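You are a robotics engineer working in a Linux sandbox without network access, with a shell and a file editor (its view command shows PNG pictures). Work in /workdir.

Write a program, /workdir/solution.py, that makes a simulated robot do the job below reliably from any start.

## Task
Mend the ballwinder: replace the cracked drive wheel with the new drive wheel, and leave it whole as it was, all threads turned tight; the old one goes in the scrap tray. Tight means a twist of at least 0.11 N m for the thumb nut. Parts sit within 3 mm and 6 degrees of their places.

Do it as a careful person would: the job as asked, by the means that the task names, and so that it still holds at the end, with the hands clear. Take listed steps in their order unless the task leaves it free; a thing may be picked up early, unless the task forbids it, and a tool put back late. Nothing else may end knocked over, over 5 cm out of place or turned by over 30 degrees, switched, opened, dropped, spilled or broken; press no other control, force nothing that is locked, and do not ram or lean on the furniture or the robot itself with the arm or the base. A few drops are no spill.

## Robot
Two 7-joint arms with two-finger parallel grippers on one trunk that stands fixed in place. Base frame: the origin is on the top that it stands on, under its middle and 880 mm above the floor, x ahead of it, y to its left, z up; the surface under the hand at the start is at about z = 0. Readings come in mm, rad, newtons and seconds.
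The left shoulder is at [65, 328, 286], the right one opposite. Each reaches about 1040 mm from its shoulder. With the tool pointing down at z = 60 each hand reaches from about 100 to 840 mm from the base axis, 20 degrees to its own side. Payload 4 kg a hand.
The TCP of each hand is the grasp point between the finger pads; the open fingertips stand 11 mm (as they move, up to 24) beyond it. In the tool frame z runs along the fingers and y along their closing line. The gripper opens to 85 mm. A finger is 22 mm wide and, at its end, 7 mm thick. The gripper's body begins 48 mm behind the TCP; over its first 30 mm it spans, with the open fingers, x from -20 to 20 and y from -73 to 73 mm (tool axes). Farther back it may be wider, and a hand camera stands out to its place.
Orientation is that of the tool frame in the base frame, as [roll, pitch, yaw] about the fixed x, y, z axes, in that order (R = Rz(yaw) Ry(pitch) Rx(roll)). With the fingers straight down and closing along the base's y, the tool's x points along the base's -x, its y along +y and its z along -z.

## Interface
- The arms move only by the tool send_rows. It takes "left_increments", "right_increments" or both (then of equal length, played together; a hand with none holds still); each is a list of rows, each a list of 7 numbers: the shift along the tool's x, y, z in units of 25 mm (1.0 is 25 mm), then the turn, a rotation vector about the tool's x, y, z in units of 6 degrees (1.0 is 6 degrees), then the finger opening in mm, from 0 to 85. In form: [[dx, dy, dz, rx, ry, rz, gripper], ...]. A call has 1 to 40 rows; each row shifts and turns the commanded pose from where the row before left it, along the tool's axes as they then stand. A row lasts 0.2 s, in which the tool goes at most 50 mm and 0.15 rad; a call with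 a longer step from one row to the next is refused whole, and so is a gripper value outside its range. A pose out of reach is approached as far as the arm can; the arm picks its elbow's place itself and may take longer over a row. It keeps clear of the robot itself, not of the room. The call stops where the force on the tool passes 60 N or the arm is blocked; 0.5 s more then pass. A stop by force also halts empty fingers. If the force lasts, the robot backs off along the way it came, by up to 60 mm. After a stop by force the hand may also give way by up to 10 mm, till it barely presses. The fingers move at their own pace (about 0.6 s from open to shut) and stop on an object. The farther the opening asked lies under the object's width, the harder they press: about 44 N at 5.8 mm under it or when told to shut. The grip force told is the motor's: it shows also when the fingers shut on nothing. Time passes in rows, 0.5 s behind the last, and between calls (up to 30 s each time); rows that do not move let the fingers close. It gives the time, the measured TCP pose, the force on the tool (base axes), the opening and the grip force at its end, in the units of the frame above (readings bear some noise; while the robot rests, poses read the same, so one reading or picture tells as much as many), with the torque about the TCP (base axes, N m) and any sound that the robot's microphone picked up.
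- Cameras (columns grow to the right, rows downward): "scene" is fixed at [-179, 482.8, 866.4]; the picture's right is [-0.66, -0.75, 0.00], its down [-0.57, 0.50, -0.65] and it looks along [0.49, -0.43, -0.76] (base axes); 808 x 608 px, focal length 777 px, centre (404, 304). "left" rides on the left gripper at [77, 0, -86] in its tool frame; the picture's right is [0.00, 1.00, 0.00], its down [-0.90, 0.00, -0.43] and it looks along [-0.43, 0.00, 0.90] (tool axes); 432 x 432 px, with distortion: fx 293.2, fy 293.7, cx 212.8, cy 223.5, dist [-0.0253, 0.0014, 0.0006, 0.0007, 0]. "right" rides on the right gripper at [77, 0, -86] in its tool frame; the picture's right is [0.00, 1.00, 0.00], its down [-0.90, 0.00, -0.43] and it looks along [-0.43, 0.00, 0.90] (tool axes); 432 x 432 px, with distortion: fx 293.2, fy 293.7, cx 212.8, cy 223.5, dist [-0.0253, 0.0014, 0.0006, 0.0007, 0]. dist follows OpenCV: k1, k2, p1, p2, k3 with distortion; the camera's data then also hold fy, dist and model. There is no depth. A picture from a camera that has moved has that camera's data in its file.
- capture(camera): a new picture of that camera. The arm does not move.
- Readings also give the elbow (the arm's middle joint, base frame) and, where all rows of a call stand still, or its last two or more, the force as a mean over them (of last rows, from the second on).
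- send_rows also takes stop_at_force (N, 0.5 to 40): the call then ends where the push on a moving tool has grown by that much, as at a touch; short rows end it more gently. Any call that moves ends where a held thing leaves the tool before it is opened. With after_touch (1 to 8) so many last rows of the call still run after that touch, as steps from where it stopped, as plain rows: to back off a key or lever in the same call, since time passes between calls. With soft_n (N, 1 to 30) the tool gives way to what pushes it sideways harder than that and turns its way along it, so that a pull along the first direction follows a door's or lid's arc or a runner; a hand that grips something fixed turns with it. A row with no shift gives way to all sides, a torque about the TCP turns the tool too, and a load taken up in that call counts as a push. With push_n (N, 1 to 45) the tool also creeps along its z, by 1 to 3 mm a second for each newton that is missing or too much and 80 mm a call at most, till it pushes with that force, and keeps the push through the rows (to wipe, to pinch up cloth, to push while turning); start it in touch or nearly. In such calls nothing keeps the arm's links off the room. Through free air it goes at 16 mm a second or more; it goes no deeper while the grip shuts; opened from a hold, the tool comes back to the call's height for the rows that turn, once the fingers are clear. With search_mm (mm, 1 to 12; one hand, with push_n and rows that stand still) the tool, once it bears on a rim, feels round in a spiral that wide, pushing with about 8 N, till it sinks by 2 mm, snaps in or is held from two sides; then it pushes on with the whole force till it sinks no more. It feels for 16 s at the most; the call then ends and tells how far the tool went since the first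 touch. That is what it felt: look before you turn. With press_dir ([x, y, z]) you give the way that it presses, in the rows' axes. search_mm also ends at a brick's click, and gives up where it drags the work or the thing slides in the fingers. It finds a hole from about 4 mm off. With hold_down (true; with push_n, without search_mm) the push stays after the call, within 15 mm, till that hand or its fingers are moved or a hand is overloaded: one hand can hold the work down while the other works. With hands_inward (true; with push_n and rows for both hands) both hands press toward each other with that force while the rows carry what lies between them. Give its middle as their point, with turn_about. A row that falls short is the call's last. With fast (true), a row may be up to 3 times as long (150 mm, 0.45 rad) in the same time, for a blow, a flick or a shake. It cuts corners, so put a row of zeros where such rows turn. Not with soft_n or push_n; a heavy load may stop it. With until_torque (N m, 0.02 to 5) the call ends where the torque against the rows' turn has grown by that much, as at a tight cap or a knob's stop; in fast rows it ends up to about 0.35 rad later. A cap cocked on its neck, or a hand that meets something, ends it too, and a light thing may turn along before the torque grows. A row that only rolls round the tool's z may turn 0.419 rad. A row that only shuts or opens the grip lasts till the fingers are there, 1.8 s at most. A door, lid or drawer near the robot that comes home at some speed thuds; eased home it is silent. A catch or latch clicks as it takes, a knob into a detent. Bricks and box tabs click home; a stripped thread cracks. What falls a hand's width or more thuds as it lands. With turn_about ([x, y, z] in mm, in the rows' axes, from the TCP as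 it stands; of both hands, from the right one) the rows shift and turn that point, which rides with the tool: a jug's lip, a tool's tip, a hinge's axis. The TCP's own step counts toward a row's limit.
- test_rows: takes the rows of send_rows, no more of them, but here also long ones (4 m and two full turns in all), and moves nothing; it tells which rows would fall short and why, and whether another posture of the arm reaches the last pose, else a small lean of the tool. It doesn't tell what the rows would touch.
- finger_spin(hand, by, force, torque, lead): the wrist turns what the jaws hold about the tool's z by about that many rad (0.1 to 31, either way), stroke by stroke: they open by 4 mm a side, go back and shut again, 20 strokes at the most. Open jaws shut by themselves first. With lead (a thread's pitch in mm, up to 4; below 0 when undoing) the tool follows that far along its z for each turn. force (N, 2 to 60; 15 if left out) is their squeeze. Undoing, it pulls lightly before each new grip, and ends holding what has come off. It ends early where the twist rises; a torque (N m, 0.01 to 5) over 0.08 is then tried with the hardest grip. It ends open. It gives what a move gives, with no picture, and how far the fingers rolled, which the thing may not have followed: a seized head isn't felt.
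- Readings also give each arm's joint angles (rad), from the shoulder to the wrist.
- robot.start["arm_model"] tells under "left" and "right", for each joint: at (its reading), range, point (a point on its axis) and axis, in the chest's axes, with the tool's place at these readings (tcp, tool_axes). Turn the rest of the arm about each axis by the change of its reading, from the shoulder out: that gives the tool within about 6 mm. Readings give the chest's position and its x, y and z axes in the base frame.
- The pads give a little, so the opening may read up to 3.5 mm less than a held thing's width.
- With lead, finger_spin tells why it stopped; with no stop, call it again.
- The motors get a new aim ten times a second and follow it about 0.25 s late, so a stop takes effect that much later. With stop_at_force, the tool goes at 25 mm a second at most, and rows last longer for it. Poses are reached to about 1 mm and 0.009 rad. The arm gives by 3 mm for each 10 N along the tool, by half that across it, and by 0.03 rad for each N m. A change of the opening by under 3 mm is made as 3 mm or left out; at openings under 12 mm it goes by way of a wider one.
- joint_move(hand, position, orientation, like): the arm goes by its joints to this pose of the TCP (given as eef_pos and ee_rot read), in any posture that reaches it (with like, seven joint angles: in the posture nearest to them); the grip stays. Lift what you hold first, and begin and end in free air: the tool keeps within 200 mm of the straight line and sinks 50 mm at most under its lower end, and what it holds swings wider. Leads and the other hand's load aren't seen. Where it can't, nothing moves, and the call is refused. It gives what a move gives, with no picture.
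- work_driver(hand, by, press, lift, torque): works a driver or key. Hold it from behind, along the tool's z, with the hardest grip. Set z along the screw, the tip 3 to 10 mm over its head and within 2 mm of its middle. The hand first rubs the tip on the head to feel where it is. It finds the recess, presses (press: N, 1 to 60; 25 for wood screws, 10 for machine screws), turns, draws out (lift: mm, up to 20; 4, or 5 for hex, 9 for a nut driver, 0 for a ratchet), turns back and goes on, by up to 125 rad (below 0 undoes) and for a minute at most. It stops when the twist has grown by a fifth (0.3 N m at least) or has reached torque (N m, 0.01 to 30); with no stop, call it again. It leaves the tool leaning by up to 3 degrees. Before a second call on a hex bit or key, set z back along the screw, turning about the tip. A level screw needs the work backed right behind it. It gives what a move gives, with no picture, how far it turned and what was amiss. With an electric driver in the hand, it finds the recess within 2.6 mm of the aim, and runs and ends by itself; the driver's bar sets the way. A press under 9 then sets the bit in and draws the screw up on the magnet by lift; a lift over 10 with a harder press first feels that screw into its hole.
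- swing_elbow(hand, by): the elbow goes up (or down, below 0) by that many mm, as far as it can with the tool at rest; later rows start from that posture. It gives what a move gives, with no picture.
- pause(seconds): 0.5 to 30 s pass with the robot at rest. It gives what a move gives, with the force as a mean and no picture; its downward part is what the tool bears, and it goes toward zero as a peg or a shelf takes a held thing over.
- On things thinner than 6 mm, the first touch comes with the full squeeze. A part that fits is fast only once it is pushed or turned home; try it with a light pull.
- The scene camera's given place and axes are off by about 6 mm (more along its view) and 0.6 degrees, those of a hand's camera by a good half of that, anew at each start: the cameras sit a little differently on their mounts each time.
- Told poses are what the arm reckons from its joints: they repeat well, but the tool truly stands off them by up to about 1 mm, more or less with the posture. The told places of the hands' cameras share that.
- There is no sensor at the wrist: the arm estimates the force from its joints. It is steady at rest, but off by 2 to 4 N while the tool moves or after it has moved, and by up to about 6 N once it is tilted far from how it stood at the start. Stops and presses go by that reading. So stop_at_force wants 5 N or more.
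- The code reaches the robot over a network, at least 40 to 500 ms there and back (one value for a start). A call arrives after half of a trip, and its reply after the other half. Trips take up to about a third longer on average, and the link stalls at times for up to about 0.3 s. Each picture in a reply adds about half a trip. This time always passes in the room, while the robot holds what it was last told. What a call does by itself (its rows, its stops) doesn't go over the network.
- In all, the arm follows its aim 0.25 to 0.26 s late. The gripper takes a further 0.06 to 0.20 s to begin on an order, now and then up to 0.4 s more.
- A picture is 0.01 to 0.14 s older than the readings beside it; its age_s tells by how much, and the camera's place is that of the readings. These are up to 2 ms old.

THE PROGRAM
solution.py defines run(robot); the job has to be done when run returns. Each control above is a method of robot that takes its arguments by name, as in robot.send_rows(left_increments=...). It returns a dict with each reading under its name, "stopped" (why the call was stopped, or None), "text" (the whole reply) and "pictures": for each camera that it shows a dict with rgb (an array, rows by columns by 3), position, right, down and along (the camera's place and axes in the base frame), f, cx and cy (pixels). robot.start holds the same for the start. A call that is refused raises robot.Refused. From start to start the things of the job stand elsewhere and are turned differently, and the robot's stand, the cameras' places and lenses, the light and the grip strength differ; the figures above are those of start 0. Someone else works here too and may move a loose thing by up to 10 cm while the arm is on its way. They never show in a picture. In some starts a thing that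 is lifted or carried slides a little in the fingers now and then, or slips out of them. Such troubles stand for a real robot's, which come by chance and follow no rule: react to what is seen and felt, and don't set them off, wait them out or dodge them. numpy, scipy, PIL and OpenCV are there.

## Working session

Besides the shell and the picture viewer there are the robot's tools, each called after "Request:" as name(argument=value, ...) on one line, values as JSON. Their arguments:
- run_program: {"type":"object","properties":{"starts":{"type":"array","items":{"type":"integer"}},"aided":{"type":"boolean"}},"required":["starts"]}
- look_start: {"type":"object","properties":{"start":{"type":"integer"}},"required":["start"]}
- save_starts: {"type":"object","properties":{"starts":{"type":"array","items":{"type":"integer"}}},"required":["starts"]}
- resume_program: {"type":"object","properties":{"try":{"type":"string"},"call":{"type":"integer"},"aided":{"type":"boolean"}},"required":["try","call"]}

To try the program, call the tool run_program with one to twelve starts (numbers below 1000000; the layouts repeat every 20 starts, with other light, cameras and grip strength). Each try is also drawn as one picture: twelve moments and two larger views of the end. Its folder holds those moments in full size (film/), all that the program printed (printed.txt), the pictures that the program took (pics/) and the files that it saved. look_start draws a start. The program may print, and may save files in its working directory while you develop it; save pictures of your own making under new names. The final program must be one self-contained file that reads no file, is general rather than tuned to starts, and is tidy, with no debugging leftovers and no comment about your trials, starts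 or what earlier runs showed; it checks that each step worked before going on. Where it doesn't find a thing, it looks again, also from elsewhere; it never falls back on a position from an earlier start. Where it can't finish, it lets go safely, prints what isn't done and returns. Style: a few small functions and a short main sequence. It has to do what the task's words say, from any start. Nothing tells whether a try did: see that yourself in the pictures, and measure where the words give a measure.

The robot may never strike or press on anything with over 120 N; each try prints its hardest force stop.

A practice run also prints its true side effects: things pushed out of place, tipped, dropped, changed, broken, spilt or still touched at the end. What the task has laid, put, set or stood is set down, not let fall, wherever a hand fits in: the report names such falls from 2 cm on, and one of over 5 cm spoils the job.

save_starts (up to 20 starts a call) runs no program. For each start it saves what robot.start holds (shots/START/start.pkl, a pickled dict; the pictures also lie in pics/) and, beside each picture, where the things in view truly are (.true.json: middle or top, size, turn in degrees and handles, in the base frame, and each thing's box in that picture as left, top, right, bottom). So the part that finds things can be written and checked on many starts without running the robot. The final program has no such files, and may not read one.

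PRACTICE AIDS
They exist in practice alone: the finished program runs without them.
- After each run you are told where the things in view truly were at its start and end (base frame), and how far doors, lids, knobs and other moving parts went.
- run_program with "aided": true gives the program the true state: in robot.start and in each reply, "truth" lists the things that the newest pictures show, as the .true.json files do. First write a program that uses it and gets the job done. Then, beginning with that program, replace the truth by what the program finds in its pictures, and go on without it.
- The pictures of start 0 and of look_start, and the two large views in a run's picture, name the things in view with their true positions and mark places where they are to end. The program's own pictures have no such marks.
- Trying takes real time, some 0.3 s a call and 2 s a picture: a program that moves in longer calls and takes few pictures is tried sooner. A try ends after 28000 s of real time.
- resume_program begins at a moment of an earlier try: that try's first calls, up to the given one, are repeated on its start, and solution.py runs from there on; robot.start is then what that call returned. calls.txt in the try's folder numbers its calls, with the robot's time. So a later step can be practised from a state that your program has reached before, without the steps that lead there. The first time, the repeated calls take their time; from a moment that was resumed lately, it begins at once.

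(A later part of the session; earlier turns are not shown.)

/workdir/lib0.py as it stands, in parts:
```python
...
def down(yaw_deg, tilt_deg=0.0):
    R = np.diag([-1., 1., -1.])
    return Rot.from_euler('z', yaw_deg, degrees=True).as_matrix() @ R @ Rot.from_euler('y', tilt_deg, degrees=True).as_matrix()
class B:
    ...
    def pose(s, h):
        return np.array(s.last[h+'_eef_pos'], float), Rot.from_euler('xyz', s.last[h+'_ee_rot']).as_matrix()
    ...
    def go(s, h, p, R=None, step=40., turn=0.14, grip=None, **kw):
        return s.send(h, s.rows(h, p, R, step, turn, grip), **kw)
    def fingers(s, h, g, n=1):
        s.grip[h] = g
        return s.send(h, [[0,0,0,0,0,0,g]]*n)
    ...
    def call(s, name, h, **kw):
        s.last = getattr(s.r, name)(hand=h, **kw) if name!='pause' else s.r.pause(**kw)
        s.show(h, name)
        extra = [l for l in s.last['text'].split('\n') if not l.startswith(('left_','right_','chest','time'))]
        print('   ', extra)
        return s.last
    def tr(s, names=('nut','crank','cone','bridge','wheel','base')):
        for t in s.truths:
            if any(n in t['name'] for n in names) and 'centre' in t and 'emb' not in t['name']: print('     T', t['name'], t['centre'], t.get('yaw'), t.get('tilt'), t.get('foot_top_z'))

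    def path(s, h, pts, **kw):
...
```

Request:
resume_program(try="011_start0", call=190, aided=true)

```text
start 0: the program ran to its end; ended at 410 s after 40 calls; force stops 0; side effects: mend nut is still touched; picture: runs/012_start0/film.png
truly, at the start (base frame, mm): drive wheel middle [307.0, 340.0, 25.0], turned -8.0 degrees; winder bridge middle [254.0, 118.0, 69.0], turned -90.0 degrees; winder crank middle [246.0, 64.0, 99.0], turned -120.0 degrees; winder cone middle [254.0, 157.0, 119.0], turned -90.0 degrees; thumb nut middle [254.0, 80.0, 99.0], turned -90.0 degrees; cracked drive wheel middle [254.0, 80.0, 51.0], turned -90.0 degrees; scrap tray top [360.0, -205.0, 16.0], turned -90.0 degrees; paste dauber middle [500.0, 370.0, 30.0], turned 90.0 degrees; leaflet middle [580.0, -28.0, 133.0], turned -90.0 degrees; paste pot middle [510.0, 450.0, 15.0], turned -90.0 degrees; winder repair board middle [320.0, 115.0, 6.0], turned -90.0 degrees; ballwinder base middle [254.0, 115.0, 71.0], turned -90.0 degrees; scrap tray middle [360.0, -205.0, 25.0], turned -90.0 degrees; pattern weight middle [620.0, 520.0, 23.0], turned 90.0 degrees; card embosser crank middle [790.0, 338.0, 115.0], turned to 0.0 degrees (shut 0.0, open 360.0); pattern weight middle [620.0, 600.0, 23.0], turned 90.0 degrees
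truly, at the end (base frame, mm): drive wheel middle [254.0, 80.0, 51.0], turned -9.0 degrees; winder bridge middle [364.0, 111.0, 17.0], turned -90.0 degrees; winder crank middle [244.0, 64.0, 89.0], turned -120.0 degrees; winder cone middle [254.0, 157.0, 119.0], turned -90.0 degrees; thumb nut middle [253.0, 80.0, 99.0], turned 166.0 degrees; cracked drive wheel middle [360.0, -204.0, 29.0], turned -90.0 degrees; scrap tray top [360.0, -205.0, 16.0], turned -90.0 degrees; ballwinder base middle [254.0, 115.0, 71.0], turned -90.0 degrees; winder repair board middle [320.0, 115.0, 6.0], turned -90.0 degrees; paste dauber middle [500.0, 370.0, 30.0], turned 90.0 degrees; paste pot middle [510.0, 450.0, 15.0], turned -90.0 degrees; scrap tray middle [360.0, -205.0, 25.0], turned -90.0 degrees; leaflet middle [580.0, -28.0, 133.0], turned -90.0 degrees; pattern weight middle [620.0, 520.0, 23.0], turned 90.0 degrees; pattern weight middle [620.0, 600.0, 23.0], turned 90.0 degrees; repair ticket middle [430.0, 760.0, 1.0], turned -90.0 degrees
truly, parts that move: card embosser crank turns from 0 (shut) to 360 (open) degrees: 0 at the start, 0 to 0 on the way, 0 at the end
aw -153.0 [-0.14  0.03] F [-2.6, -2.7, 1.6] T [0.09, 0.16, 0.12] w 27.5 26.5 
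     T thumb nut [253.0, 80.0, 99.0] 179.0 0 [87.0, 110.0]
 t 394.3 r [253.5, 79.5, 120.8] yaw -57.0 [-0.01 -0.15] F [-4.5, -2.0, 2.6] T [0.22, -0.48, 0.15] w 27.9 26.3 
 t 395.5 r [253.0, 80.2, 120.3] yaw -83.8 [-0.3  -0.21] F [-1.3, 2.2, 1.1] T [-0.22, -0.21, -0.11] w 27.5 26.2 stopped in row 3 (right hand): the torque grew by the amount asked; the commanded pose is now the measured one
    ['stopped in row 3 (right hand): the torque grew by the amount asked; the commanded pose is now the measured one']
     T thumb nut [253.0, 80.0, 99.0] 177.0 0 [87.0, 110.0]
pause t 397.2 r [253.0, 80.1, 120.3] yaw -83.7 [-0.31 -0.15] F [-1.2, 2.9, 1.4] T [-0.2, -0.28, -0.07] w 27.5 26.0 
    []
 t 398.4 r [253.0, 80.1, 120.2] yaw -85.1 [-0.31 -0.14] F [-0.6, 3.8, 1.2] T [-0.1, -0.1, 0.38] w 27.5 26.3 
 t 399.6 r [253.0, 80.0, 120.2] yaw -87.2 [-0.32 -0.02] F [-1.2, 3.6, 1.6] T [-0.05, -0.14, 0.22] w 27.5 26.0 
     T thumb nut [253.0, 80.0, 99.0] 174.0 0 [87.0, 110.0]
     T ballwinder base [254.0, 115.0, 71.0] -90.0 0 [12.0, 131.0]
 t 401.0 r [253.1, 79.9, 120.2] yaw -89.4 [-0.38  0.05] F [-0.5, 4.8, 1.3] T [-0.2, 0.0, 0.15] w 27.5 26.5 
 t 402.2 r [253.1, 79.9, 120.2] yaw -91.4 [-0.61  0.01] F [0.7, 2.5, -0.2] T [0.06, -0.1, 0.3] w 27.5 25.8 
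     T thumb nut [253.0, 80.0, 99.0] 170.0 0 [87.0, 110.0]
     T ballwinder base [254.0, 115.0, 71.0] -90.0 0 [12.0, 131.0]
 t 403.6 r [253.0, 79.8, 120.2] yaw -96.1 [-0.44 -0.07] F [-2.4, -1.1, 1.5] T [0.12, -0.45, 0.4] w 27.5 26.4 
 t 404.8 r [253.0, 79.8, 120.2] yaw -101.2 [-0.39 -0.04] F [-0.1, -0.1, -0.6] T [-0.16, -0.09, 0.31] w 27.9 26.6 
     T thumb nut [253.0, 80.0, 99.0] 166.0 0 [87.0, 110.0]
     T ballwinder base [254.0, 115.0, 71.0] -90.0 0 [12.0, 131.0]
 t 406.1 r [253.0, 79.8, 120.1] yaw -106.5 [-0.48 -0.28] F [0.4, 0.2, 2.4] T [0.05, 0.08, 0.24] w 27.9 25.7 
 t 407.3 r [253.0, 79.7, 120.3] yaw -111.3 [-0.56 -0.09] F [-1.0, 1.7, -0.6] T [0.08, -0.1, 0.23] w 27.5 27.0 
     T thumb nut [253.0, 80.0, 99.0] 166.0 0 [87.0, 110.0]
     T ballwinder base [254.0, 115.0, 71.0] -90.0 0 [12.0, 131.0]
 t 408.7 r [252.9, 79.5, 120.2] yaw -116.3 [-0.54  0.01] F [-0.3, 0.9, 2.2] T [-0.12, -0.12, 0.47] w 27.5 26.0 
 t 409.9 r [252.8, 79.5, 120.2] yaw -121.3 [-0.54  0.06] F [-1.0, 0.9, 0.9] T [-0.09, -0.15, 0.22] w 27.9 27.6 
     T thumb nut [253.0, 80.0, 99.0] 166.0 0 [87.0, 110.0]
     T ballwinder base [254.0, 115.0, 71.0] -90.0 0 [12.0, 131.0]
```

```bash
cd /workdir; D=$(ls -d runs/* | tail -1); echo $D; head -24 $D/printed.txt | cut -c1-200; cat $D/calls.txt | tail -40 | tr '\n' ';'
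```

```text
runs/012_start0
 t 353.7 r [253.6, 79.9, 123.7] yaw -56.9 [-0.21 -0.27] F [-1.9, -0.8, 1.7] T [-0.25, -0.11, 0.04] w 27.5 26.3 
 t 355.4 r [252.8, 80.2, 123.2] yaw -153.3 [-0.25  0.11] F [-3.8, -1.4, 0.7] T [-0.12, -0.06, 0.17] w 27.5 26.8 
     T thumb nut [254.0, 80.0, 100.0] 35.0 0 [89.0, 112.0]
 t 359.2 r [253.7, 79.7, 123.1] yaw -57.0 [0.02 0.01] F [-1.8, -1.3, 3.0] T [-0.15, -0.14, 0.05] w 27.9 26.5 
 t 361.5 r [252.5, 80.1, 122.6] yaw -153.4 [-0.19  0.  ] F [-1.7, -1.9, 0.2] T [-0.09, 0.41, 0.11] w 27.9 25.7 
     T thumb nut [254.0, 80.0, 100.0] -62.0 0 [89.0, 112.0]
 t 365.3 r [253.7, 79.6, 122.7] yaw -57.2 [-0.02 -0.35] F [-2.0, -1.0, 2.6] T [-0.36, -0.02, 0.13] w 27.5 25.9 
 t 367.2 r [252.5, 79.8, 122.3] yaw -153.6 [-0.35  0.06] F [-2.1, -2.6, 2.7] T [0.07, 0.18, 0.11] w 27.5 26.9 
     T thumb nut [254.0, 80.0, 100.0] -158.0 0 [88.0, 111.0]
 t 371.0 r [253.5, 80.0, 122.6] yaw -57.0 [-0.14  0.05] F [-3.5, 2.4, 1.1] T [-0.11, -0.22, 0.19] w 27.5 26.4 
 t 372.8 r [253.2, 80.2, 122.1] yaw -153.0 [-0.15  0.29] F [-2.3, -0.2, 2.2] T [0.07, 0.35, 0.07] w 27.5 26.5 
     T thumb nut [253.0, 80.0, 100.0] 107.0 0 [88.0, 111.0]
 t 376.5 r [253.6, 79.7, 121.8] yaw -57.0 [ 0.04 -0.11] F [-1.4, -1.8, 1.4] T [-0.05, -0.01, 0.13] w 27.9 26.4 
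 t 378.3 r [252.4, 80.0, 121.3] yaw -153.5 [-0.09  0.18] F [-1.5, -2.3, 1.2] T [0.0, 0.19, 0.13] w 27.9 26.9 
     T thumb nut [253.0, 80.0, 99.0] 10.0 0 [88.0, 111.0]
 t 382.2 r [253.7, 79.6, 121.7] yaw -57.1 [-0.01 -0.15] F [-1.2, -0.3, 1.0] T [-0.33, 0.2, 0.19] w 27.5 26.2 
 t 384.0 r [252.8, 79.9, 121.2] yaw -153.3 [-0.4   0.16] F [-2.9, -0.3, 0.0] T [-0.2, -0.06, 0.03] w 27.5 26.4 
     T thumb nut [254.0, 80.0, 99.0] -86.0 0 [88.0, 111.0]
 t 387.8 r [253.9, 79.2, 120.9] yaw -57.1 [-0.01 -0.15] F [-1.2, -1.6, 1.8] T [-0.11, 0.01, 0.05] w 27.5 25.7 
 t 390.1 r [252.2, 79.8, 120.5] yaw -153.0 [-0.14  0.03] F [-2.6, -2.7, 1.6] T [0.09, 0.16, 0.12] w 27.5 26.5 
     T thumb nut [253.0, 80.0, 99.0] 179.0 0 [87.0, 110.0]
 t 394.3 r [253.5, 79.5, 120.8] yaw -57.0 [-0.01 -0.15] F [-4.5, -2.0, 2.6] T [0.22, -0.48, 0.15] w 27.9 26.3 
 t 395.5 r [253.0, 80.2, 120.3] yaw -83.8 [-0.3  -0.21] F [-1.3, 2.2, 1.1] T [-0.22, -0.21, -0.11] w 27.5 26.2 stopped in row 3 (right hand): the torque grew by the amount asked; the commanded pose is
    ['stopped in row 3 (right hand): the torque grew by the amount asked; the commanded pose is now the measured one']
191 353.7 s send_rows;192 355.4 s send_rows;193 355.5 s capture;194 359.2 s send_rows;195 361.5 s send_rows;196 361.6 s capture;197 365.3 s send_rows;198 367.2 s send_rows;199 367.3 s capture;200 371.0 s send_rows;201 372.8 s send_rows;202 372.9 s capture;203 376.5 s send_rows;204 378.3 s send_rows;205 378.4 s capture;206 382.2 s send_rows;207 384.0 s send_rows;208 384.1 s capture;209 387.8 s send_rows;210 390.1 s send_rows;211 390.2 s capture;212 394.3 s send_rows;213 395.5 s send_rows;214 395.6 s capture;215 397.2 s pause;216 398.4 s send_rows;217 399.6 s send_rows;218 399.7 s capture;219 401.0 s send_rows;220 402.2 s send_rows;221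 402.3 s capture;222 403.6 s send_rows;223 404.8 s send_rows;224 404.9 s capture;225 406.1 s send_rows;226 407.3 s send_rows;227 407.4 s capture;228 408.7 s send_rows;229 409.9 s send_rows;230 410.0 s capture;
```

```bash
cd /workdir; cat > ex7.py <<'E'
def run(robot):
    b = B(robot)
    H='right'
    def cap(names, h=H):
        b.cap(h,'c%02d'%b.n); b.n+=1; b.tr(names)
    def reset(g, yaw=-57):
        b.path(H,[(None,None,dict(grip=35)),(np.r_[254,80,120.5],down(yaw),dict(turn=0.14)),(None,None,dict(grip=g))])
    def steps(g,n,d):
        T=[];Y=[]
        for k in range(n):
            r=b.last=robot.send_rows(right_increments=[[0,0,0,0,0,d/6,g]])
            T.append(r['right_ft_torque'][2]); Y.append(r['right_joint angles'][6])
            if 'heard' in r['text']: print(r['text'][-100:])
        print(g, T, 'mean %.3f'%np.mean(T), np.degrees(np.diff(Y)), r['right_gripper_force'])
    reset(35)
    steps(35,10,3)
    reset(0)
    steps(0,10,3); cap(('nut','base'))
    steps(0,6,5); cap(('nut','base'))
    reset(35,-90)
    b.call('finger_spin',H,by=0.5,lead=1.0,torque=0.2); cap(('nut','base'))
    b.call('finger_spin',H,by=0.5,lead=1.0,torque=1.0); cap(('nut','base'))
    reset(0,-150)
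    steps(0,8,-2); cap(('nut','base'))
E
cat lib0.py ex7.py > solution.py
```

```text
(no output)
```

Request:
resume_program(try="012_start0", call=229, aided=true)

```text
start 0: the program ran to its end; ended at 466 s after 45 calls; force stops 0; side effects: mend nut is still touched; picture: runs/013_start0/film.png
truly, at the start (base frame, mm): drive wheel middle [307.0, 340.0, 25.0], turned -8.0 degrees; winder bridge middle [254.0, 118.0, 69.0], turned -90.0 degrees; winder crank middle [246.0, 64.0, 99.0], turned -120.0 degrees; winder cone middle [254.0, 157.0, 119.0], turned -90.0 degrees; thumb nut middle [254.0, 80.0, 99.0], turned -90.0 degrees; cracked drive wheel middle [254.0, 80.0, 51.0], turned -90.0 degrees; scrap tray top [360.0, -205.0, 16.0], turned -90.0 degrees; paste dauber middle [500.0, 370.0, 30.0], turned 90.0 degrees; leaflet middle [580.0, -28.0, 133.0], turned -90.0 degrees; paste pot middle [510.0, 450.0, 15.0], turned -90.0 degrees; winder repair board middle [320.0, 115.0, 6.0], turned -90.0 degrees; ballwinder base middle [254.0, 115.0, 71.0], turned -90.0 degrees; scrap tray middle [360.0, -205.0, 25.0], turned -90.0 degrees; pattern weight middle [620.0, 520.0, 23.0], turned 90.0 degrees; card embosser crank middle [790.0, 338.0, 115.0], turned to 0.0 degrees (shut 0.0, open 360.0); pattern weight middle [620.0, 600.0, 23.0], turned 90.0 degrees
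truly, at the end (base frame, mm): drive wheel middle [254.0, 80.0, 51.0], turned -9.0 degrees; winder bridge middle [364.0, 111.0, 17.0], turned -90.0 degrees; winder crank middle [244.0, 64.0, 89.0], turned -120.0 degrees; winder cone middle [254.0, 156.0, 119.0], turned -90.0 degrees; thumb nut middle [253.0, 80.0, 99.0], turned -179.0 degrees; cracked drive wheel middle [360.0, -204.0, 29.0], turned -90.0 degrees; scrap tray top [360.0, -205.0, 16.0], turned -90.0 degrees; ballwinder base middle [253.0, 115.0, 71.0], turned -90.0 degrees; winder repair board middle [320.0, 115.0, 6.0], turned -90.0 degrees; paste dauber middle [500.0, 370.0, 30.0], turned 90.0 degrees; paste pot middle [510.0, 450.0, 15.0], turned -90.0 degrees; scrap tray middle [360.0, -205.0, 25.0], turned -90.0 degrees; leaflet middle [580.0, -28.0, 133.0], turned -90.0 degrees; pattern weight middle [620.0, 520.0, 23.0], turned 90.0 degrees; pattern weight middle [620.0, 600.0, 23.0], turned 90.0 degrees; repair ticket middle [430.0, 760.0, 1.0], turned -90.0 degrees
truly, parts that move: card embosser crank turns from 0 (shut) to 360 (open) degrees: 0 at the start, 0 to 0 on the way, 0 at the end
 t 412.9 r [254.8, 79.3, 120.0] yaw -57.2 [ 0.14 -0.39] F [-0.5, 0.8, 2.9] T [-0.04, -0.03, 0.14] w 35.4 0.0 
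35 [-0.03, 0.22, 0.13, 0.03, 0.03, 0.01, 0.17, 0.15, 0.12, 0.1] mean 0.093 [-2.18 -2.69 -2.23 -2.69 -2.58 -2.23 -2.58 -2.41 -2.41] 0.0
 t 423.7 r [253.5, 79.6, 120.9] yaw -56.9 [-0.18  0.23] F [-1.6, -2.0, 1.6] T [-0.12, 0.06, 0.21] w 27.5 44.1 
0 [0.63, 0.57, 0.58, 0.54, 0.38, 0.36, 0.45, 0.51, 0.54, 0.49] mean 0.505 [-0.92 -2.58 -2.69 -2.58 -2.64 -2.06 -2.52 -2.52 -2.81] 43.5
     T thumb nut [253.0, 80.0, 99.0] 166.0 0 [87.0, 110.0]
     T ballwinder base [254.0, 115.0, 71.0] -90.0 0 [12.0, 131.0]
0 [0.5, 0.51, 0.65, 0.47, 0.3, 0.6] mean 0.505 [-3.9  -4.01 -4.47 -4.41 -3.78] 43.2
     T thumb nut [253.0, 80.0, 99.0] 166.0 0 [87.0, 110.0]
     T ballwinder base [254.0, 115.0, 71.0] -90.0 0 [12.0, 131.0]
 t 439.2 r [254.8, 79.2, 120.9] yaw -91.1 [-0.09  0.  ] F [0.1, -0.4, 0.6] T [0.0, 0.07, 0.02] w 35.4 0.1 
finger_spin t 450.6 r [253.0, 79.3, 120.5] yaw -97.3 [-0.26  0.03] F [1.1, -0.2, 1.1] T [0.06, 0.16, 0.15] w 41.1 0.0 the twist at the wrist rose to the torque asked for
    ['fingers rolled: 0.035', 'strokes: 2', 'stopped: the twist at the wrist rose to the torque asked for']
     T thumb nut [253.0, 80.0, 99.0] 167.0 0 [87.0, 110.0]
     T ballwinder base [253.0, 115.0, 71.0] -90.0 0 [12.0, 131.0]
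finger_spin t 456.3 r [252.6, 79.6, 120.1] yaw -125.9 [-0.26  0.19] F [0.6, -0.4, 1.0] T [-0.13, 0.18, 0.03] w 41.1 0.1 
    ['fingers rolled: 0.506', 'strokes: 1']
     T thumb nut [253.0, 80.0, 99.0] 166.0 0 [87.0, 110.0]
     T ballwinder base [253.0, 115.0, 71.0] -90.0 0 [12.0, 131.0]
 t 459.2 r [253.6, 80.2, 121.5] yaw -149.9 [-0.1   0.18] F [-2.5, 3.5, 1.0] T [-0.23, -0.12, 0.08] w 27.5 44.1 
0 [-0.27, -0.22, 0.03, -0.08, -0.07, -0.13, -0.04, 0.01] mean -0.096 [1.49 1.6  1.6  1.72 1.49 1.72 1.66] 43.8
     T thumb nut [253.0, 80.0, 99.0] -179.0 0 [87.0, 110.0]
     T ballwinder base [253.0, 115.0, 71.0] -90.0 0 [12.0, 131.0]
```

```bash
cd /workdir; cat > ex8.py <<'E'
def run(robot):
    b = B(robot)
    Z=lambda z: np.array([0,0,z])
    known={}
    def upd():
        for t in b.last.get('truth',[])+b.truths:
            if 'centre' in t: known[t['name']]=t
    def T(n):
        return np.array(known[n]['centre'])
    def cap(h, name, held=None):
        b.cap(h,name); 
        for t in b.truths:
            if 'centre' in t:
                if t['name'] in known and t['name']!=held and np.linalg.norm(T(t['name'])-t['centre'])>5: print('MOVED',t['name'],T(t['name']),t['centre'],known[t['name']].get('yaw'),t.get('yaw'),b.last['time'])
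                known[t['name']]=t
        if held:
            p,R=b.pose(h); print('  held',name,held,R.T@(T(held)-p),known[held]['yaw'],known[held]['tilt'],'z',T(held)[2],'w',b.last[h+'_gripper_width'],b.last[h+'_gripper_force'],b.last['stopped'] or '')
    b.show=lambda h,tag='': None
    upd()
    def jm(h,p,R,like):
        try:
            b.last=robot.joint_move(hand=h,position=[float(v) for v in p],orientation=[float(v) for v in Rot.from_matrix(R).as_euler('xyz')],like=like)
        except robot.Refused as e: print('refused',h,e)
        print('jm',b.last['time'],b.last[h+'_joint angles'],b.last[h+'_eef_pos'])
    jm('left',[340,450,330],down(70,20),[-0.4,0.2,0,1.6,0,1.3,2.2])
    jm('right',[280,0,340],down(-90,25),[1.0,0.3,0,1.5,0,1.3,0.6])
    cap('right','s_r'); cap('left','s_l')
    sp=T('cracked drive wheel')*[1,1,0]
    H='right'
    for i,(d,z,yaw) in enumerate([((20,-10),215,-25),((0,10),230,-90),((-10,-10),205,-153)]):
        b.go(H,sp+[d[0],d[1],z],down(yaw),step=49,turn=0.149); cap(H,'cal%d'%i)
    c=sp+[0,77,0]; n='winder cone'
    b.path(H,[(c+Z(215),down(-110),dict(grip=50)),(c+Z(140),None,dict(step=30))])
    b.fingers(H,0); cap(H,'cone0',n)
    b.go(H,c+Z(185),None,step=10); cap(H,'cone1',n)
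    pk=sp+[145,-140,0]
    b.path(H,[(c+Z(200),None),(sp+[145,77,200],None)]); cap(H,'cone2',n)
    b.go(H,pk+Z(95),None); cap(H,'cone3',n)
    b.go(H,pk+Z(72),None,step=6,stop_at_force=6); cap(H,'cone4',n)
    b.path(H,[(None,None,dict(grip=55)),(pk+Z(170),None)]); cap(H,'cone5')
    b.go(H,sp+[60,-200,250],down(-90,10),step=49); cap(H,'tray')
    H='left'; n='drive wheel'
    def leftpose(w):
        d=w[:2]-[60,330]; r=np.linalg.norm(d); az=np.degrees(np.arctan2(d[1],d[0]))
        return az+45, (0 if r>265 else min(28,np.degrees(np.arcsin(min(1,(265-r)/230)))))
    w=T(n)*[1,1,0]; yaw,tilt=leftpose(w)
    b.go(H,w+[0,30,190],down(yaw+90,tilt*0),step=49,turn=0.149,grip=50); cap(H,'lcal0')
    w=T(n)*[1,1,0]; yaw,tilt=leftpose(w)
    b.go(H,w+[10,0,130],down(yaw,tilt),step=49,turn=0.149); cap(H,'lcal1')
    w=T(n)*[1,1,0]; yaw,tilt=leftpose(w); R=down(yaw,tilt)
    g=w+Z(27)-R[:,2]*23
    b.path(H,[(g+Z(45),R),(g,None,dict(step=15))]); cap(H,'w0',n); print('at',b.pose(H)[0]-g,tilt,b.last['left_joint angles'])
    b.fingers(H,0); cap(H,'w1',n)
    b.go(H,g+Z(60),None,step=20); cap(H,'w2',n)
    q=sp+[145,130,0]+g-w
    b.go(H,q+Z(60),down(60,tilt)); cap(H,'w3',n)
    b.go(H,q+Z(8),None); b.go(H,q-Z(6),None,step=6,stop_at_force=6); cap(H,'w4',n)
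    b.path(H,[(None,None,dict(grip=50)),(q+Z(90),None)]); cap(H,'w5')
    print(b.last['left_joint angles'], b.last['right_joint angles'])
E
cat lib0.py ex8.py > solution.py
```

```text
(no output)
```

Request:
run_program(starts=[1,2,14,5], aided=true)

```text
start 1: the program ran to its end; ended at 61 s after 42 calls; force stops 0; side effects: none; picture: runs/014_start1/film.png
truly, at the start (base frame, mm): drive wheel middle [266.0, 378.0, 25.0], turned 161.0 degrees; winder bridge middle [204.0, 168.0, 69.0], turned -90.0 degrees; winder crank middle [196.0, 114.0, 99.0], turned -120.0 degrees; winder cone middle [204.0, 207.0, 119.0], turned -90.0 degrees; thumb nut middle [204.0, 130.0, 99.0], turned -90.0 degrees; cracked drive wheel middle [204.0, 130.0, 51.0], turned -90.0 degrees; scrap tray top [310.0, -155.0, 16.0], turned -90.0 degrees; leaflet middle [536.0, 30.0, 133.0], turned -88.0 degrees; paste dauber middle [450.0, 420.0, 30.0], turned 90.0 degrees; paste pot middle [460.0, 500.0, 15.0], turned -90.0 degrees; scrap tray middle [310.0, -155.0, 25.0], turned -90.0 degrees; winder repair board middle [270.0, 165.0, 6.0], turned -90.0 degrees; pattern weight middle [570.0, 570.0, 23.0], turned 90.0 degrees; ballwinder base middle [204.0, 165.0, 71.0], turned -90.0 degrees; pattern weight middle [570.0, 650.0, 23.0], turned 90.0 degrees; card embosser crank middle [740.0, 388.0, 115.0], turned to 0.0 degrees (shut 0.0, open 360.0)
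truly, at the end (base frame, mm): drive wheel middle [350.0, 259.0, 25.0], turned 164.0 degrees; winder bridge middle [204.0, 168.0, 69.0], turned -90.0 degrees; winder crank middle [196.0, 114.0, 99.0], turned -120.0 degrees; winder cone middle [350.0, -10.0, 57.0], turned -90.0 degrees; thumb nut middle [204.0, 130.0, 99.0], turned -90.0 degrees; cracked drive wheel middle [204.0, 130.0, 51.0], turned -90.0 degrees; scrap tray top [310.0, -155.0, 16.0], turned -90.0 degrees; winder repair board middle [270.0, 165.0, 6.0], turned -90.0 degrees; ballwinder base middle [204.0, 165.0, 71.0], turned -90.0 degrees; paste dauber middle [450.0, 420.0, 30.0], turned 90.0 degrees; scrap tray middle [310.0, -155.0, 25.0], turned -90.0 degrees; paste pot middle [460.0, 500.0, 15.0], turned -90.0 degrees; leaflet middle [536.0, 30.0, 133.0], turned -88.0 degrees; card embosser crank middle [740.0, 388.0, 115.0], turned to 0.0 degrees (shut 0.0, open 360.0); yellow t-shirt middle [539.0, -287.0, 38.0], its own corners (two of the hem, then the upper outer ends) [[458.0, -296.0, 6.0], [523.0, -282.0, 6.0], [587.0, -386.0, 6.0], [481.0, -220.0, 6.0]], the middle of its top edge [619.0, -309.0, 6.0], 19% lying open; sewing basket middle [530.0, -302.0, 45.0], turned -90.0 degrees
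truly, parts that move: card embosser crank turns from 0 (shut) to 360 (open) degrees: 0 at the start, 0 to 0 on the way, 0 at the end
 119.0 w 28.7 31.6 
    ['heard: pop']
MOVED pattern weight [570. 650.  23.] [570.0, 570.0, 23.0] 90.0 90.0 33.7
MOVED pattern weight [570. 570.  23.] [570.0, 650.0, 23.0] 90.0 90.0 33.7
  held cone1 winder cone [-0.2   0.48 20.8 ] -90.0 0 z 164.0 w 28.7 31.7 
MOVED pattern weight [570. 650.  23.] [570.0, 570.0, 23.0] 90.0 90.0 35.6
MOVED pattern weight [570. 570.  23.] [570.0, 650.0, 23.0] 90.0 90.0 35.6
  held cone2 winder cone [-0.84  0.18 21.2 ] -90.0 0 z 178.0 w 28.7 31.5 
MOVED pattern weight [570. 650.  23.] [570.0, 570.0, 23.0] 90.0 90.0 37.9
MOVED pattern weight [570. 570.  23.] [570.0, 650.0, 23.0] 90.0 90.0 37.9
  held cone3 winder cone [-0.72 -0.08 21.4 ] -90.0 0 z 74.0 w 28.7 31.6 
    ["stopped in row 4 (right hand): the force on the tool changed by as much as was asked; the commanded pose now lies on the row's line, as far along as the tool got"]
MOVED pattern weight [570. 650.  23.] [570.0, 570.0, 23.0] 90.0 90.0 39.8
  held cone4 winder cone [-0.56  0.17 21.7 ] -90.0 0 z 57.0 w 28.7 31.8 stopped in row 4 (right hand): the force on the tool changed by as much as was asked; the commanded pose now lies on the row's line, as far along as the tool got
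MOVED pattern weight [570. 570.  23.] [570.0, 650.0, 23.0] 90.0 90.0 50.7
  held w0 drive wheel [-0.1  -0.76 24.96] 161.0 0 z 25.0 w 50.5 0.1 
at [-0.32  0.66 -0.07] 13.446012789393802 [-0.56, 0.506, -0.166, 2.407, -0.115, 0.435, 2.646]
MOVED pattern weight [570. 650.  23.] [570.0, 570.0, 23.0] 90.0 90.0 52.6
MOVED pattern weight [570. 570.  23.] [570.0, 650.0, 23.0] 90.0 90.0 52.6
  held w1 drive wheel [-0.06 -0.66 25.58] 162.0 0 z 25.0 w 28.7 31.6 
MOVED pattern weight [570. 650.  23.] [570.0, 570.0, 23.0] 90.0 90.0 53.9
MOVED pattern weight [570. 570.  23.] [570.0, 650.0, 23.0] 90.0 90.0 53.9
  held w2 drive wheel [-0.92 -0.49 25.58] 162.0 0 z 84.0 w 28.7 31.0 
MOVED pattern weight [570. 650.  23.] [570.0, 570.0, 23.0] 90.0 90.0 56.3
  held w3 drive wheel [ 0.75 -0.57 25.52] 164.0 0 z 85.0 w 28.7 31.5 
    ["stopped in row 3 (left hand): the force on the tool changed by as much as was asked; the commanded pose now lies on the row's line, as far along as the tool got"]
  held w4 drive wheel [-0.32 -1.14 25.45] 164.0 0 z 25.0 w 28.7 31.5 stopped in row 3 (left hand): the force on the tool changed by as much as was asked; the commanded pose now lies on the row's line, as far along as the tool got
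[-0.206, 0.335, -0.265, 2.143, -0.176, 0.791, 2.18] [1.005, 0.03, 0.225, 2.046, -0.159, 0.951, 0.878]

start 2: the program ran to its end; ended at 71 s after 42 calls; force stops 0; side effects: none; picture: runs/014_start2/film.png
truly, at the start (base frame, mm): drive wheel middle [348.0, 255.0, 25.0], turned -34.0 degrees; winder bridge middle [254.0, -32.0, 69.0], turned -90.0 degrees; winder crank middle [246.0, -86.0, 99.0], turned -120.0 degrees; winder cone middle [254.0, 7.0, 119.0], turned -90.0 degrees; thumb nut middle [254.0, -70.0, 99.0], turned -90.0 degrees; cracked drive wheel middle [254.0, -70.0, 51.0], turned -90.0 degrees; scrap tray top [360.0, -355.0, 16.0], turned -90.0 degrees; paste dauber middle [500.0, 220.0, 30.0], turned 90.0 degrees; leaflet middle [580.0, -178.0, 133.0], turned -90.0 degrees; yellow t-shirt middle [589.0, -487.0, 38.0], its own corners (two of the hem, then the upper outer ends) [[508.0, -496.0, 6.0], [573.0, -482.0, 6.0], [638.0, -586.0, 6.0], [532.0, -420.0, 6.0]], the middle of its top edge [669.0, -509.0, 6.0], 19% lying open; scrap tray middle [360.0, -355.0, 25.0], turned -90.0 degrees; sewing basket middle [580.0, -502.0, 45.0], turned -90.0 degrees; paste pot middle [510.0, 300.0, 15.0], turned -90.0 degrees; winder repair board middle [320.0, -35.0, 6.0], turned -90.0 degrees; button press lever middle [842.0, -450.0, 302.0], turned to -55.0 degrees (shut -55.0, open -5.0); button press ram middle [790.0, -450.0, 111.0], slid to -0.0 (shut 0.0, open 44.0)
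truly, at the end (base frame, mm): drive wheel middle [400.0, 59.0, 25.0], turned -5.0 degrees; winder bridge middle [254.0, -32.0, 69.0], turned -90.0 degrees; winder crank middle [246.0, -86.0, 99.0], turned -120.0 degrees; winder cone middle [399.0, -210.0, 57.0], turned -90.0 degrees; thumb nut middle [254.0, -70.0, 99.0], turned -90.0 degrees; cracked drive wheel middle [254.0, -70.0, 51.0], turned -90.0 degrees; scrap tray top [360.0, -355.0, 16.0], turned -90.0 degrees; winder repair board middle [320.0, -35.0, 6.0], turned -90.0 degrees; ballwinder base middle [254.0, -35.0, 71.0], turned -90.0 degrees; paste dauber middle [500.0, 220.0, 30.0], turned 90.0 degrees; scrap tray middle [360.0, -355.0, 25.0], turned -90.0 degrees; paste pot middle [510.0, 300.0, 15.0], turned -90.0 degrees; leaflet middle [580.0, -178.0, 133.0], turned -90.0 degrees; card embosser roller middle [790.0, 50.0, 66.0], turned to 0.0 degrees (shut 0.0, open 360.0); pattern weight middle [620.0, 370.0, 23.0], turned 90.0 degrees; card embosser lower roller middle [790.0, 50.0, 30.0], turned to 0.0 degrees (shut 0.0, open 360.0)
truly, parts that move: button press lever turns from -55 (shut) to -5 (open) degrees: -55 at the start, -55 to -55 on the way, -55 at the end; button press ram slides from 0 (shut) to 44 (open) mm: -0 at the start, -0 to -0 on the way, -0 at the end; card embosser roller turns from 0 (shut) to 360 (open) degrees: 0 at the start, 0 to 0 on the way, 0 at the end; card embosser lower roller turns from 0 (shut) to 360 (open) degrees: 0 at the start, 0 to 0 on the way, 0 at the end
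 23.] [620.0, 370.0, 23.0] 90.0 90.0 14.4
MOVED pattern weight [620. 370.  23.] [620.0, 450.0, 23.0] 90.0 90.0 14.4
  held cone0 winder cone [-0.23 -0.18 21.1 ] -90.0 0 z 119.0 w 29.0 29.7 
    ['heard: pop']
  held cone1 winder cone [-0.62 -0.27 21.4 ] -90.0 0 z 164.0 w 29.0 29.3 
  held cone2 winder cone [-0.62 -0.62 20.  ] -90.0 0 z 179.0 w 29.0 29.7 
  held cone3 winder cone [ 0.53 -0.44 21.2 ] -90.0 0 z 74.0 w 29.0 29.7 
    ["stopped in row 4 (right hand): the force on the tool changed by as much as was asked; the commanded pose now lies on the row's line, as far along as the tool got"]
  held cone4 winder cone [-0.7   0.05 21.1 ] -90.0 0 z 57.0 w 29.0 30.1 stopped in row 4 (right hand): the force on the tool changed by as much as was asked; the commanded pose now lies on the row's line, as far along as the tool got
MOVED pattern weight [620. 450.  23.] [620.0, 370.0, 23.0] 90.0 90.0 49.9
MOVED pattern weight [620. 370.  23.] [620.0, 450.0, 23.0] 90.0 90.0 49.9
MOVED pattern weight [620. 450.  23.] [620.0, 370.0, 23.0] 90.0 90.0 53.8
MOVED pattern weight [620. 370.  23.] [620.0, 450.0, 23.0] 90.0 90.0 53.8
MOVED pattern weight [620. 450.  23.] [620.0, 370.0, 23.0] 90.0 90.0 56.4
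MOVED pattern weight [620. 370.  23.] [620.0, 450.0, 23.0] 90.0 90.0 56.4
  held w0 drive wheel [-0.14 -0.01 24.7 ] -34.0 0 z 25.0 w 50.4 0.2 
at [-0.1  0.  -0.3] 0 [0.199, 0.492, -0.065, 2.328, 0.091, 0.325, 2.264]
MOVED pattern weight [620. 450.  23.] [620.0, 370.0, 23.0] 90.0 90.0 58.7
MOVED pattern weight [620. 370.  23.] [620.0, 450.0, 23.0] 90.0 90.0 58.7
  held w1 drive wheel [ 0.51 -0.85 25.  ] -34.0 0 z 25.0 w 29.7 29.6 
MOVED pattern weight [620. 450.  23.] [620.0, 370.0, 23.0] 90.0 90.0 60.9
MOVED pattern weight [620. 370.  23.] [620.0, 450.0, 23.0] 90.0 90.0 60.9
  held w2 drive wheel [ 0.77 -0.61 25.2 ] -34.0 0 z 85.0 w 29.7 29.6 
MOVED pattern weight [620. 450.  23.] [620.0, 370.0, 23.0] 90.0 90.0 63.7
  held w3 drive wheel [ 0.67 -0.75 24.7 ] -5.0 0 z 84.0 w 29.7 30.1 
    ["stopped in row 3 (left hand): the force on the tool changed by as much as was asked; the commanded pose now lies on the row's line, as far along as the tool got"]
  held w4 drive wheel [ 0.49 -0.85 25.  ] -5.0 0 z 25.0 w 29.7 30.3 stopped in row 3 (left hand): the force on the tool changed by as much as was asked; the commanded pose now lies on the row's line, as far along as the tool got
[0.682, 0.487, 0.016, 1.806, -0.009, 0.846, 1.438] [0.501, -0.068, 0.454, 2.135, -0.166, 1.068, 1.606]

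start 14: the program ran to its end; ended at 69 s after 42 calls; force stops 0; side effects: none; picture: runs/014_start14/film.png
truly, at the start (base frame, mm): drive wheel middle [354.0, 433.0, 25.0], turned 93.0 degrees; winder bridge middle [254.0, 118.0, 69.0], turned -90.0 degrees; winder crank middle [246.0, 64.0, 99.0], turned -120.0 degrees; winder cone middle [254.0, 157.0, 119.0], turned -90.0 degrees; thumb nut middle [254.0, 80.0, 99.0], turned -90.0 degrees; cracked drive wheel middle [254.0, 80.0, 51.0], turned -90.0 degrees; scrap tray top [360.0, -205.0, 16.0], turned -90.0 degrees; leaflet middle [580.0, -28.0, 133.0], turned -90.0 degrees; winder repair board middle [320.0, 115.0, 6.0], turned -90.0 degrees; ballwinder base middle [254.0, 115.0, 71.0], turned -90.0 degrees; paste pot middle [510.0, 450.0, 15.0], turned -90.0 degrees; paste dauber middle [500.0, 370.0, 30.0], turned 90.0 degrees; scrap tray middle [360.0, -205.0, 25.0], turned -90.0 degrees; pattern weight middle [620.0, 520.0, 23.0], turned 90.0 degrees; pattern weight middle [620.0, 600.0, 23.0], turned 90.0 degrees; pattern weight middle [620.0, 680.0, 23.0], turned 90.0 degrees
truly, at the end (base frame, mm): drive wheel middle [399.0, 209.0, 25.0], turned 89.0 degrees; winder bridge middle [254.0, 118.0, 69.0], turned -90.0 degrees; winder crank middle [246.0, 64.0, 99.0], turned -120.0 degrees; winder cone middle [400.0, -61.0, 57.0], turned -90.0 degrees; thumb nut middle [254.0, 80.0, 99.0], turned -90.0 degrees; cracked drive wheel middle [254.0, 80.0, 51.0], turned -90.0 degrees; scrap tray top [360.0, -205.0, 16.0], turned -90.0 degrees; winder repair board middle [320.0, 115.0, 6.0], turned -90.0 degrees; ballwinder base middle [254.0, 115.0, 71.0], turned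 -90.0 degrees; paste dauber middle [500.0, 370.0, 30.0], turned 90.0 degrees; scrap tray middle [360.0, -205.0, 25.0], turned -90.0 degrees; paste pot middle [510.0, 450.0, 15.0], turned -90.0 degrees; leaflet middle [580.0, -28.0, 133.0], turned -90.0 degrees; card embosser roller yoke middle [790.0, 200.0, 91.0], slid to 0.0 (shut 0.0, open 4.0); card embosser roller middle [790.0, 200.0, 66.0], turned to 0.0 degrees (shut 0.0, open 360.0); pattern weight middle [620.0, 520.0, 23.0], turned 90.0 degrees
truly, parts that move: card embosser roller yoke slides from 0 (shut) to 4 (open) mm: 0 at the start, 0 to 0 on the way, 0 at the end; card embosser roller turns from 0 (shut) to 360 (open) degrees: 0 at the start, 0 to 0 on the way, 0 at the end; card embosser lower roller turns from 0 (shut) to 360 (open) degrees: 0 at the start, 0 to 0 on the way, 0 at the end
0. 600.  23.] [620.0, 520.0, 23.0] 90.0 90.0 26.4
MOVED pattern weight [620. 520.  23.] [620.0, 600.0, 23.0] 90.0 90.0 26.4
MOVED pattern weight [620. 600.  23.] [620.0, 520.0, 23.0] 90.0 90.0 29.1
MOVED pattern weight [620. 520.  23.] [620.0, 600.0, 23.0] 90.0 90.0 29.1
MOVED pattern weight [620. 600.  23.] [620.0, 520.0, 23.0] 90.0 90.0 33.5
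MOVED pattern weight [620. 520.  23.] [620.0, 600.0, 23.0] 90.0 90.0 33.5
  held cone0 winder cone [ 0.09 -0.07 21.6 ] -90.0 0 z 119.0 w 28.7 28.0 
    ['heard: pop']
MOVED pattern weight [620. 600.  23.] [620.0, 520.0, 23.0] 90.0 90.0 35.6
MOVED pattern weight [620. 520.  23.] [620.0, 600.0, 23.0] 90.0 90.0 35.6
  held cone1 winder cone [-0.25  0.16 21.6 ] -90.0 0 z 163.0 w 28.7 27.5 
MOVED pattern weight [620. 600.  23.] [620.0, 520.0, 23.0] 90.0 90.0 37.8
  held cone2 winder cone [-0.11  0.17 21.6 ] -90.0 0 z 178.0 w 28.7 28.4 
  held cone3 winder cone [-0.27 -0.06 21.5 ] -90.0 0 z 74.0 w 28.7 27.5 
    ["stopped in row 4 (right hand): the force on the tool changed by as much as was asked; the commanded pose now lies on the row's line, as far along as the tool got"]
  held cone4 winder cone [-0.37  0.42 21.4 ] -90.0 0 z 57.0 w 28.7 27.7 stopped in row 4 (right hand): the force on the tool changed by as much as was asked; the commanded pose now lies on the row's line, as far along as the tool got
MOVED pattern weight [620. 520.  23.] [620.0, 600.0, 23.0] 90.0 90.0 54.1
MOVED pattern weight [620. 600.  23.] [620.0, 520.0, 23.0] 90.0 90.0 56.1
  held w0 drive wheel [ 0.62 -0.17 25.2 ] 93.0 0 z 25.0 w 50.4 0.0 
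at [0.1 0.7 0.2] 0 [-0.482, 0.515, -0.18, 2.279, 0.243, 0.367, 2.117]
  held w1 drive wheel [ 0.33 -0.89 25.7 ] 93.0 0 z 25.0 w 29.7 27.4 
MOVED pattern weight [620. 520.  23.] [620.0, 600.0, 23.0] 90.0 90.0 60.2
  held w2 drive wheel [ 1.02 -0.03 26.5 ] 93.0 0 z 84.0 w 29.7 27.7 
MOVED pattern weight [620. 600.  23.] [620.0, 520.0, 23.0] 90.0 90.0 62.5
  held w3 drive wheel [ 0.27 -0.95 25.2 ] 89.0 0 z 83.0 w 29.7 28.4 
    ["stopped in row 3 (left hand): the force on the tool changed by as much as was asked; the commanded pose now lies on the row's line, as far along as the tool got"]
  held w4 drive wheel [ 1.02 -0.32 25.4 ] 89.0 0 z 25.0 w 29.7 27.9 stopped in row 3 (left hand): the force on the tool changed by as much as was asked; the commanded pose now lies on the row's line, as far along as the tool got
[0.075, 0.379, -0.339, 2.032, 0.183, 0.756, 1.567] [0.803, 0.049, 0.267, 2.028, -0.194, 0.984, 1.14]

start 5: the program ran to its end; ended at 51 s after 42 calls; force stops 0; side effects: none; picture: runs/014_start5/film.png
truly, at the start (base frame, mm): drive wheel middle [233.0, 310.0, 25.0], turned 147.0 degrees; winder bridge middle [204.0, 68.0, 69.0], turned -90.0 degrees; winder crank middle [196.0, 14.0, 99.0], turned -120.0 degrees; winder cone middle [204.0, 107.0, 119.0], turned -90.0 degrees; thumb nut middle [204.0, 30.0, 99.0], turned -90.0 degrees; cracked drive wheel middle [204.0, 30.0, 51.0], turned -90.0 degrees; scrap tray top [310.0, -255.0, 16.0], turned -90.0 degrees; paste dauber middle [450.0, 320.0, 30.0], turned 90.0 degrees; leaflet middle [530.0, -78.0, 133.0], turned -90.0 degrees; paste pot middle [460.0, 400.0, 15.0], turned -90.0 degrees; winder repair board middle [270.0, 65.0, 6.0], turned -90.0 degrees; ballwinder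 base middle [204.0, 65.0, 71.0], turned -90.0 degrees; scrap tray middle [310.0, -255.0, 25.0], turned -90.0 degrees; card embosser crank middle [740.0, 288.0, 115.0], turned to 0.0 degrees (shut 0.0, open 360.0); pattern weight middle [570.0, 470.0, 23.0], turned 90.0 degrees; card embosser roller yoke middle [740.0, 150.0, 91.0], slid to 0.0 (shut 0.0, open 4.0)
truly, at the end (base frame, mm): drive wheel middle [351.0, 156.0, 25.0], turned 167.0 degrees; winder bridge middle [204.0, 68.0, 69.0], turned -90.0 degrees; winder crank middle [196.0, 14.0, 99.0], turned -120.0 degrees; winder cone middle [350.0, -109.0, 57.0], turned -90.0 degrees; thumb nut middle [204.0, 30.0, 99.0], turned -90.0 degrees; cracked drive wheel middle [204.0, 30.0, 51.0], turned -90.0 degrees; scrap tray top [310.0, -255.0, 16.0], turned -90.0 degrees; winder repair board middle [270.0, 65.0, 6.0], turned -90.0 degrees; paste dauber middle [450.0, 320.0, 30.0], turned 90.0 degrees; ballwinder base middle [204.0, 65.0, 71.0], turned -90.0 degrees; scrap tray middle [310.0, -255.0, 25.0], turned -90.0 degrees; paste pot middle [460.0, 400.0, 15.0], turned -90.0 degrees; leaflet middle [530.0, -78.0, 133.0], turned -90.0 degrees; card embosser roller middle [740.0, 150.0, 66.0], turned to 0.0 degrees (shut 0.0, open 360.0); pattern weight middle [570.0, 470.0, 23.0], turned 90.0 degrees; card embosser lower roller middle [740.0, 150.0, 30.0], turned to 0.0 degrees (shut 0.0, open 360.0)
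truly, parts that move: card embosser crank turns from 0 (shut) to 360 (open) degrees: 0 at the start, 0 to 0 on the way, 0 at the end; card embosser roller yoke slides from 0 (shut) to 4 (open) mm: 0 at the start, 0 to 0 on the way, 0 at the end; card embosser roller turns from 0 (shut) to 360 (open) degrees: 0 at the start, 0 to 0 on the way, 0 at the end; card embosser lower roller turns from 0 (shut) to 360 (open) degrees: 0 at the start, 0 to 0 on the way, 0 at the end
.0] 90.0 90.0 17.9
MOVED pattern weight [570. 470.  23.] [570.0, 550.0, 23.0] 90.0 90.0 17.9
MOVED pattern weight [570. 550.  23.] [570.0, 470.0, 23.0] 90.0 90.0 20.2
MOVED pattern weight [570. 470.  23.] [570.0, 550.0, 23.0] 90.0 90.0 20.2
MOVED pattern weight [570. 550.  23.] [570.0, 470.0, 23.0] 90.0 90.0 23.8
MOVED pattern weight [570. 470.  23.] [570.0, 550.0, 23.0] 90.0 90.0 23.8
  held cone0 winder cone [ 0.79  0.13 20.9 ] -90.0 0 z 119.0 w 29.0 41.2 
    ['heard: pop']
MOVED pattern weight [570. 550.  23.] [570.0, 470.0, 23.0] 90.0 90.0 25.4
MOVED pattern weight [570. 470.  23.] [570.0, 550.0, 23.0] 90.0 90.0 25.4
  held cone1 winder cone [ 0.6  -0.21 20.7 ] -90.0 1 z 164.0 w 29.0 40.8 
MOVED pattern weight [570. 550.  23.] [570.0, 470.0, 23.0] 90.0 90.0 27.1
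MOVED pattern weight [570. 470.  23.] [570.0, 550.0, 23.0] 90.0 90.0 27.1
  held cone2 winder cone [ 0.94  0.75 20.8 ] -90.0 1 z 179.0 w 29.0 41.1 
MOVED pattern weight [570. 550.  23.] [570.0, 470.0, 23.0] 90.0 90.0 29.1
  held cone3 winder cone [ 0.73  0.26 21.  ] -90.0 1 z 74.0 w 29.0 40.7 
    ["stopped in row 4 (right hand): the force on the tool changed by as much as was asked; the commanded pose now lies on the row's line, as far along as the tool got"]
  held cone4 winder cone [ 0.46  0.59 20.8 ] -90.0 0 z 57.0 w 29.0 41.2 stopped in row 4 (right hand): the force on the tool changed by as much as was asked; the commanded pose now lies on the row's line, as far along as the tool got
MOVED pattern weight [570. 470.  23.] [570.0, 550.0, 23.0] 90.0 90.0 34.0
MOVED pattern weight [570. 550.  23.] [570.0, 470.0, 23.0] 90.0 90.0 36.4
  held w0 drive wheel [-0.23 -0.11 24.68] 147.0 0 z 25.0 w 50.4 0.1 
at [ 0.18  0.36 -0.33] 23.265368758073222 [-0.552, 0.616, -0.438, 2.384, 0.094, 0.543, 2.527]
  held w1 drive wheel [ 0.47 -0.19 27.46] 146.0 0 z 25.0 w 28.3 41.0 
  held w2 drive wheel [-0.1   0.56 27.43] 146.0 0 z 81.0 w 28.3 40.3 
  held w3 drive wheel [-0.3  -0.6  26.98] 167.0 0 z 83.0 w 28.3 41.1 
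    ["stopped in row 3 (left hand): the force on the tool changed by as much as was asked; the commanded pose now lies on the row's line, as far along as the tool got"]
  held w4 drive wheel [-0.48 -0.52 27.46] 167.0 0 z 25.0 w 28.3 40.9 stopped in row 3 (left hand): the force on the tool changed by as much as was asked; the commanded pose now lies on the row's line, as far along as the tool got
[-0.265, 0.487, -0.572, 2.054, -0.192, 0.784, 1.972] [0.518, -0.11, 0.037, 2.176, -0.18, 1.004, 1.183]
```

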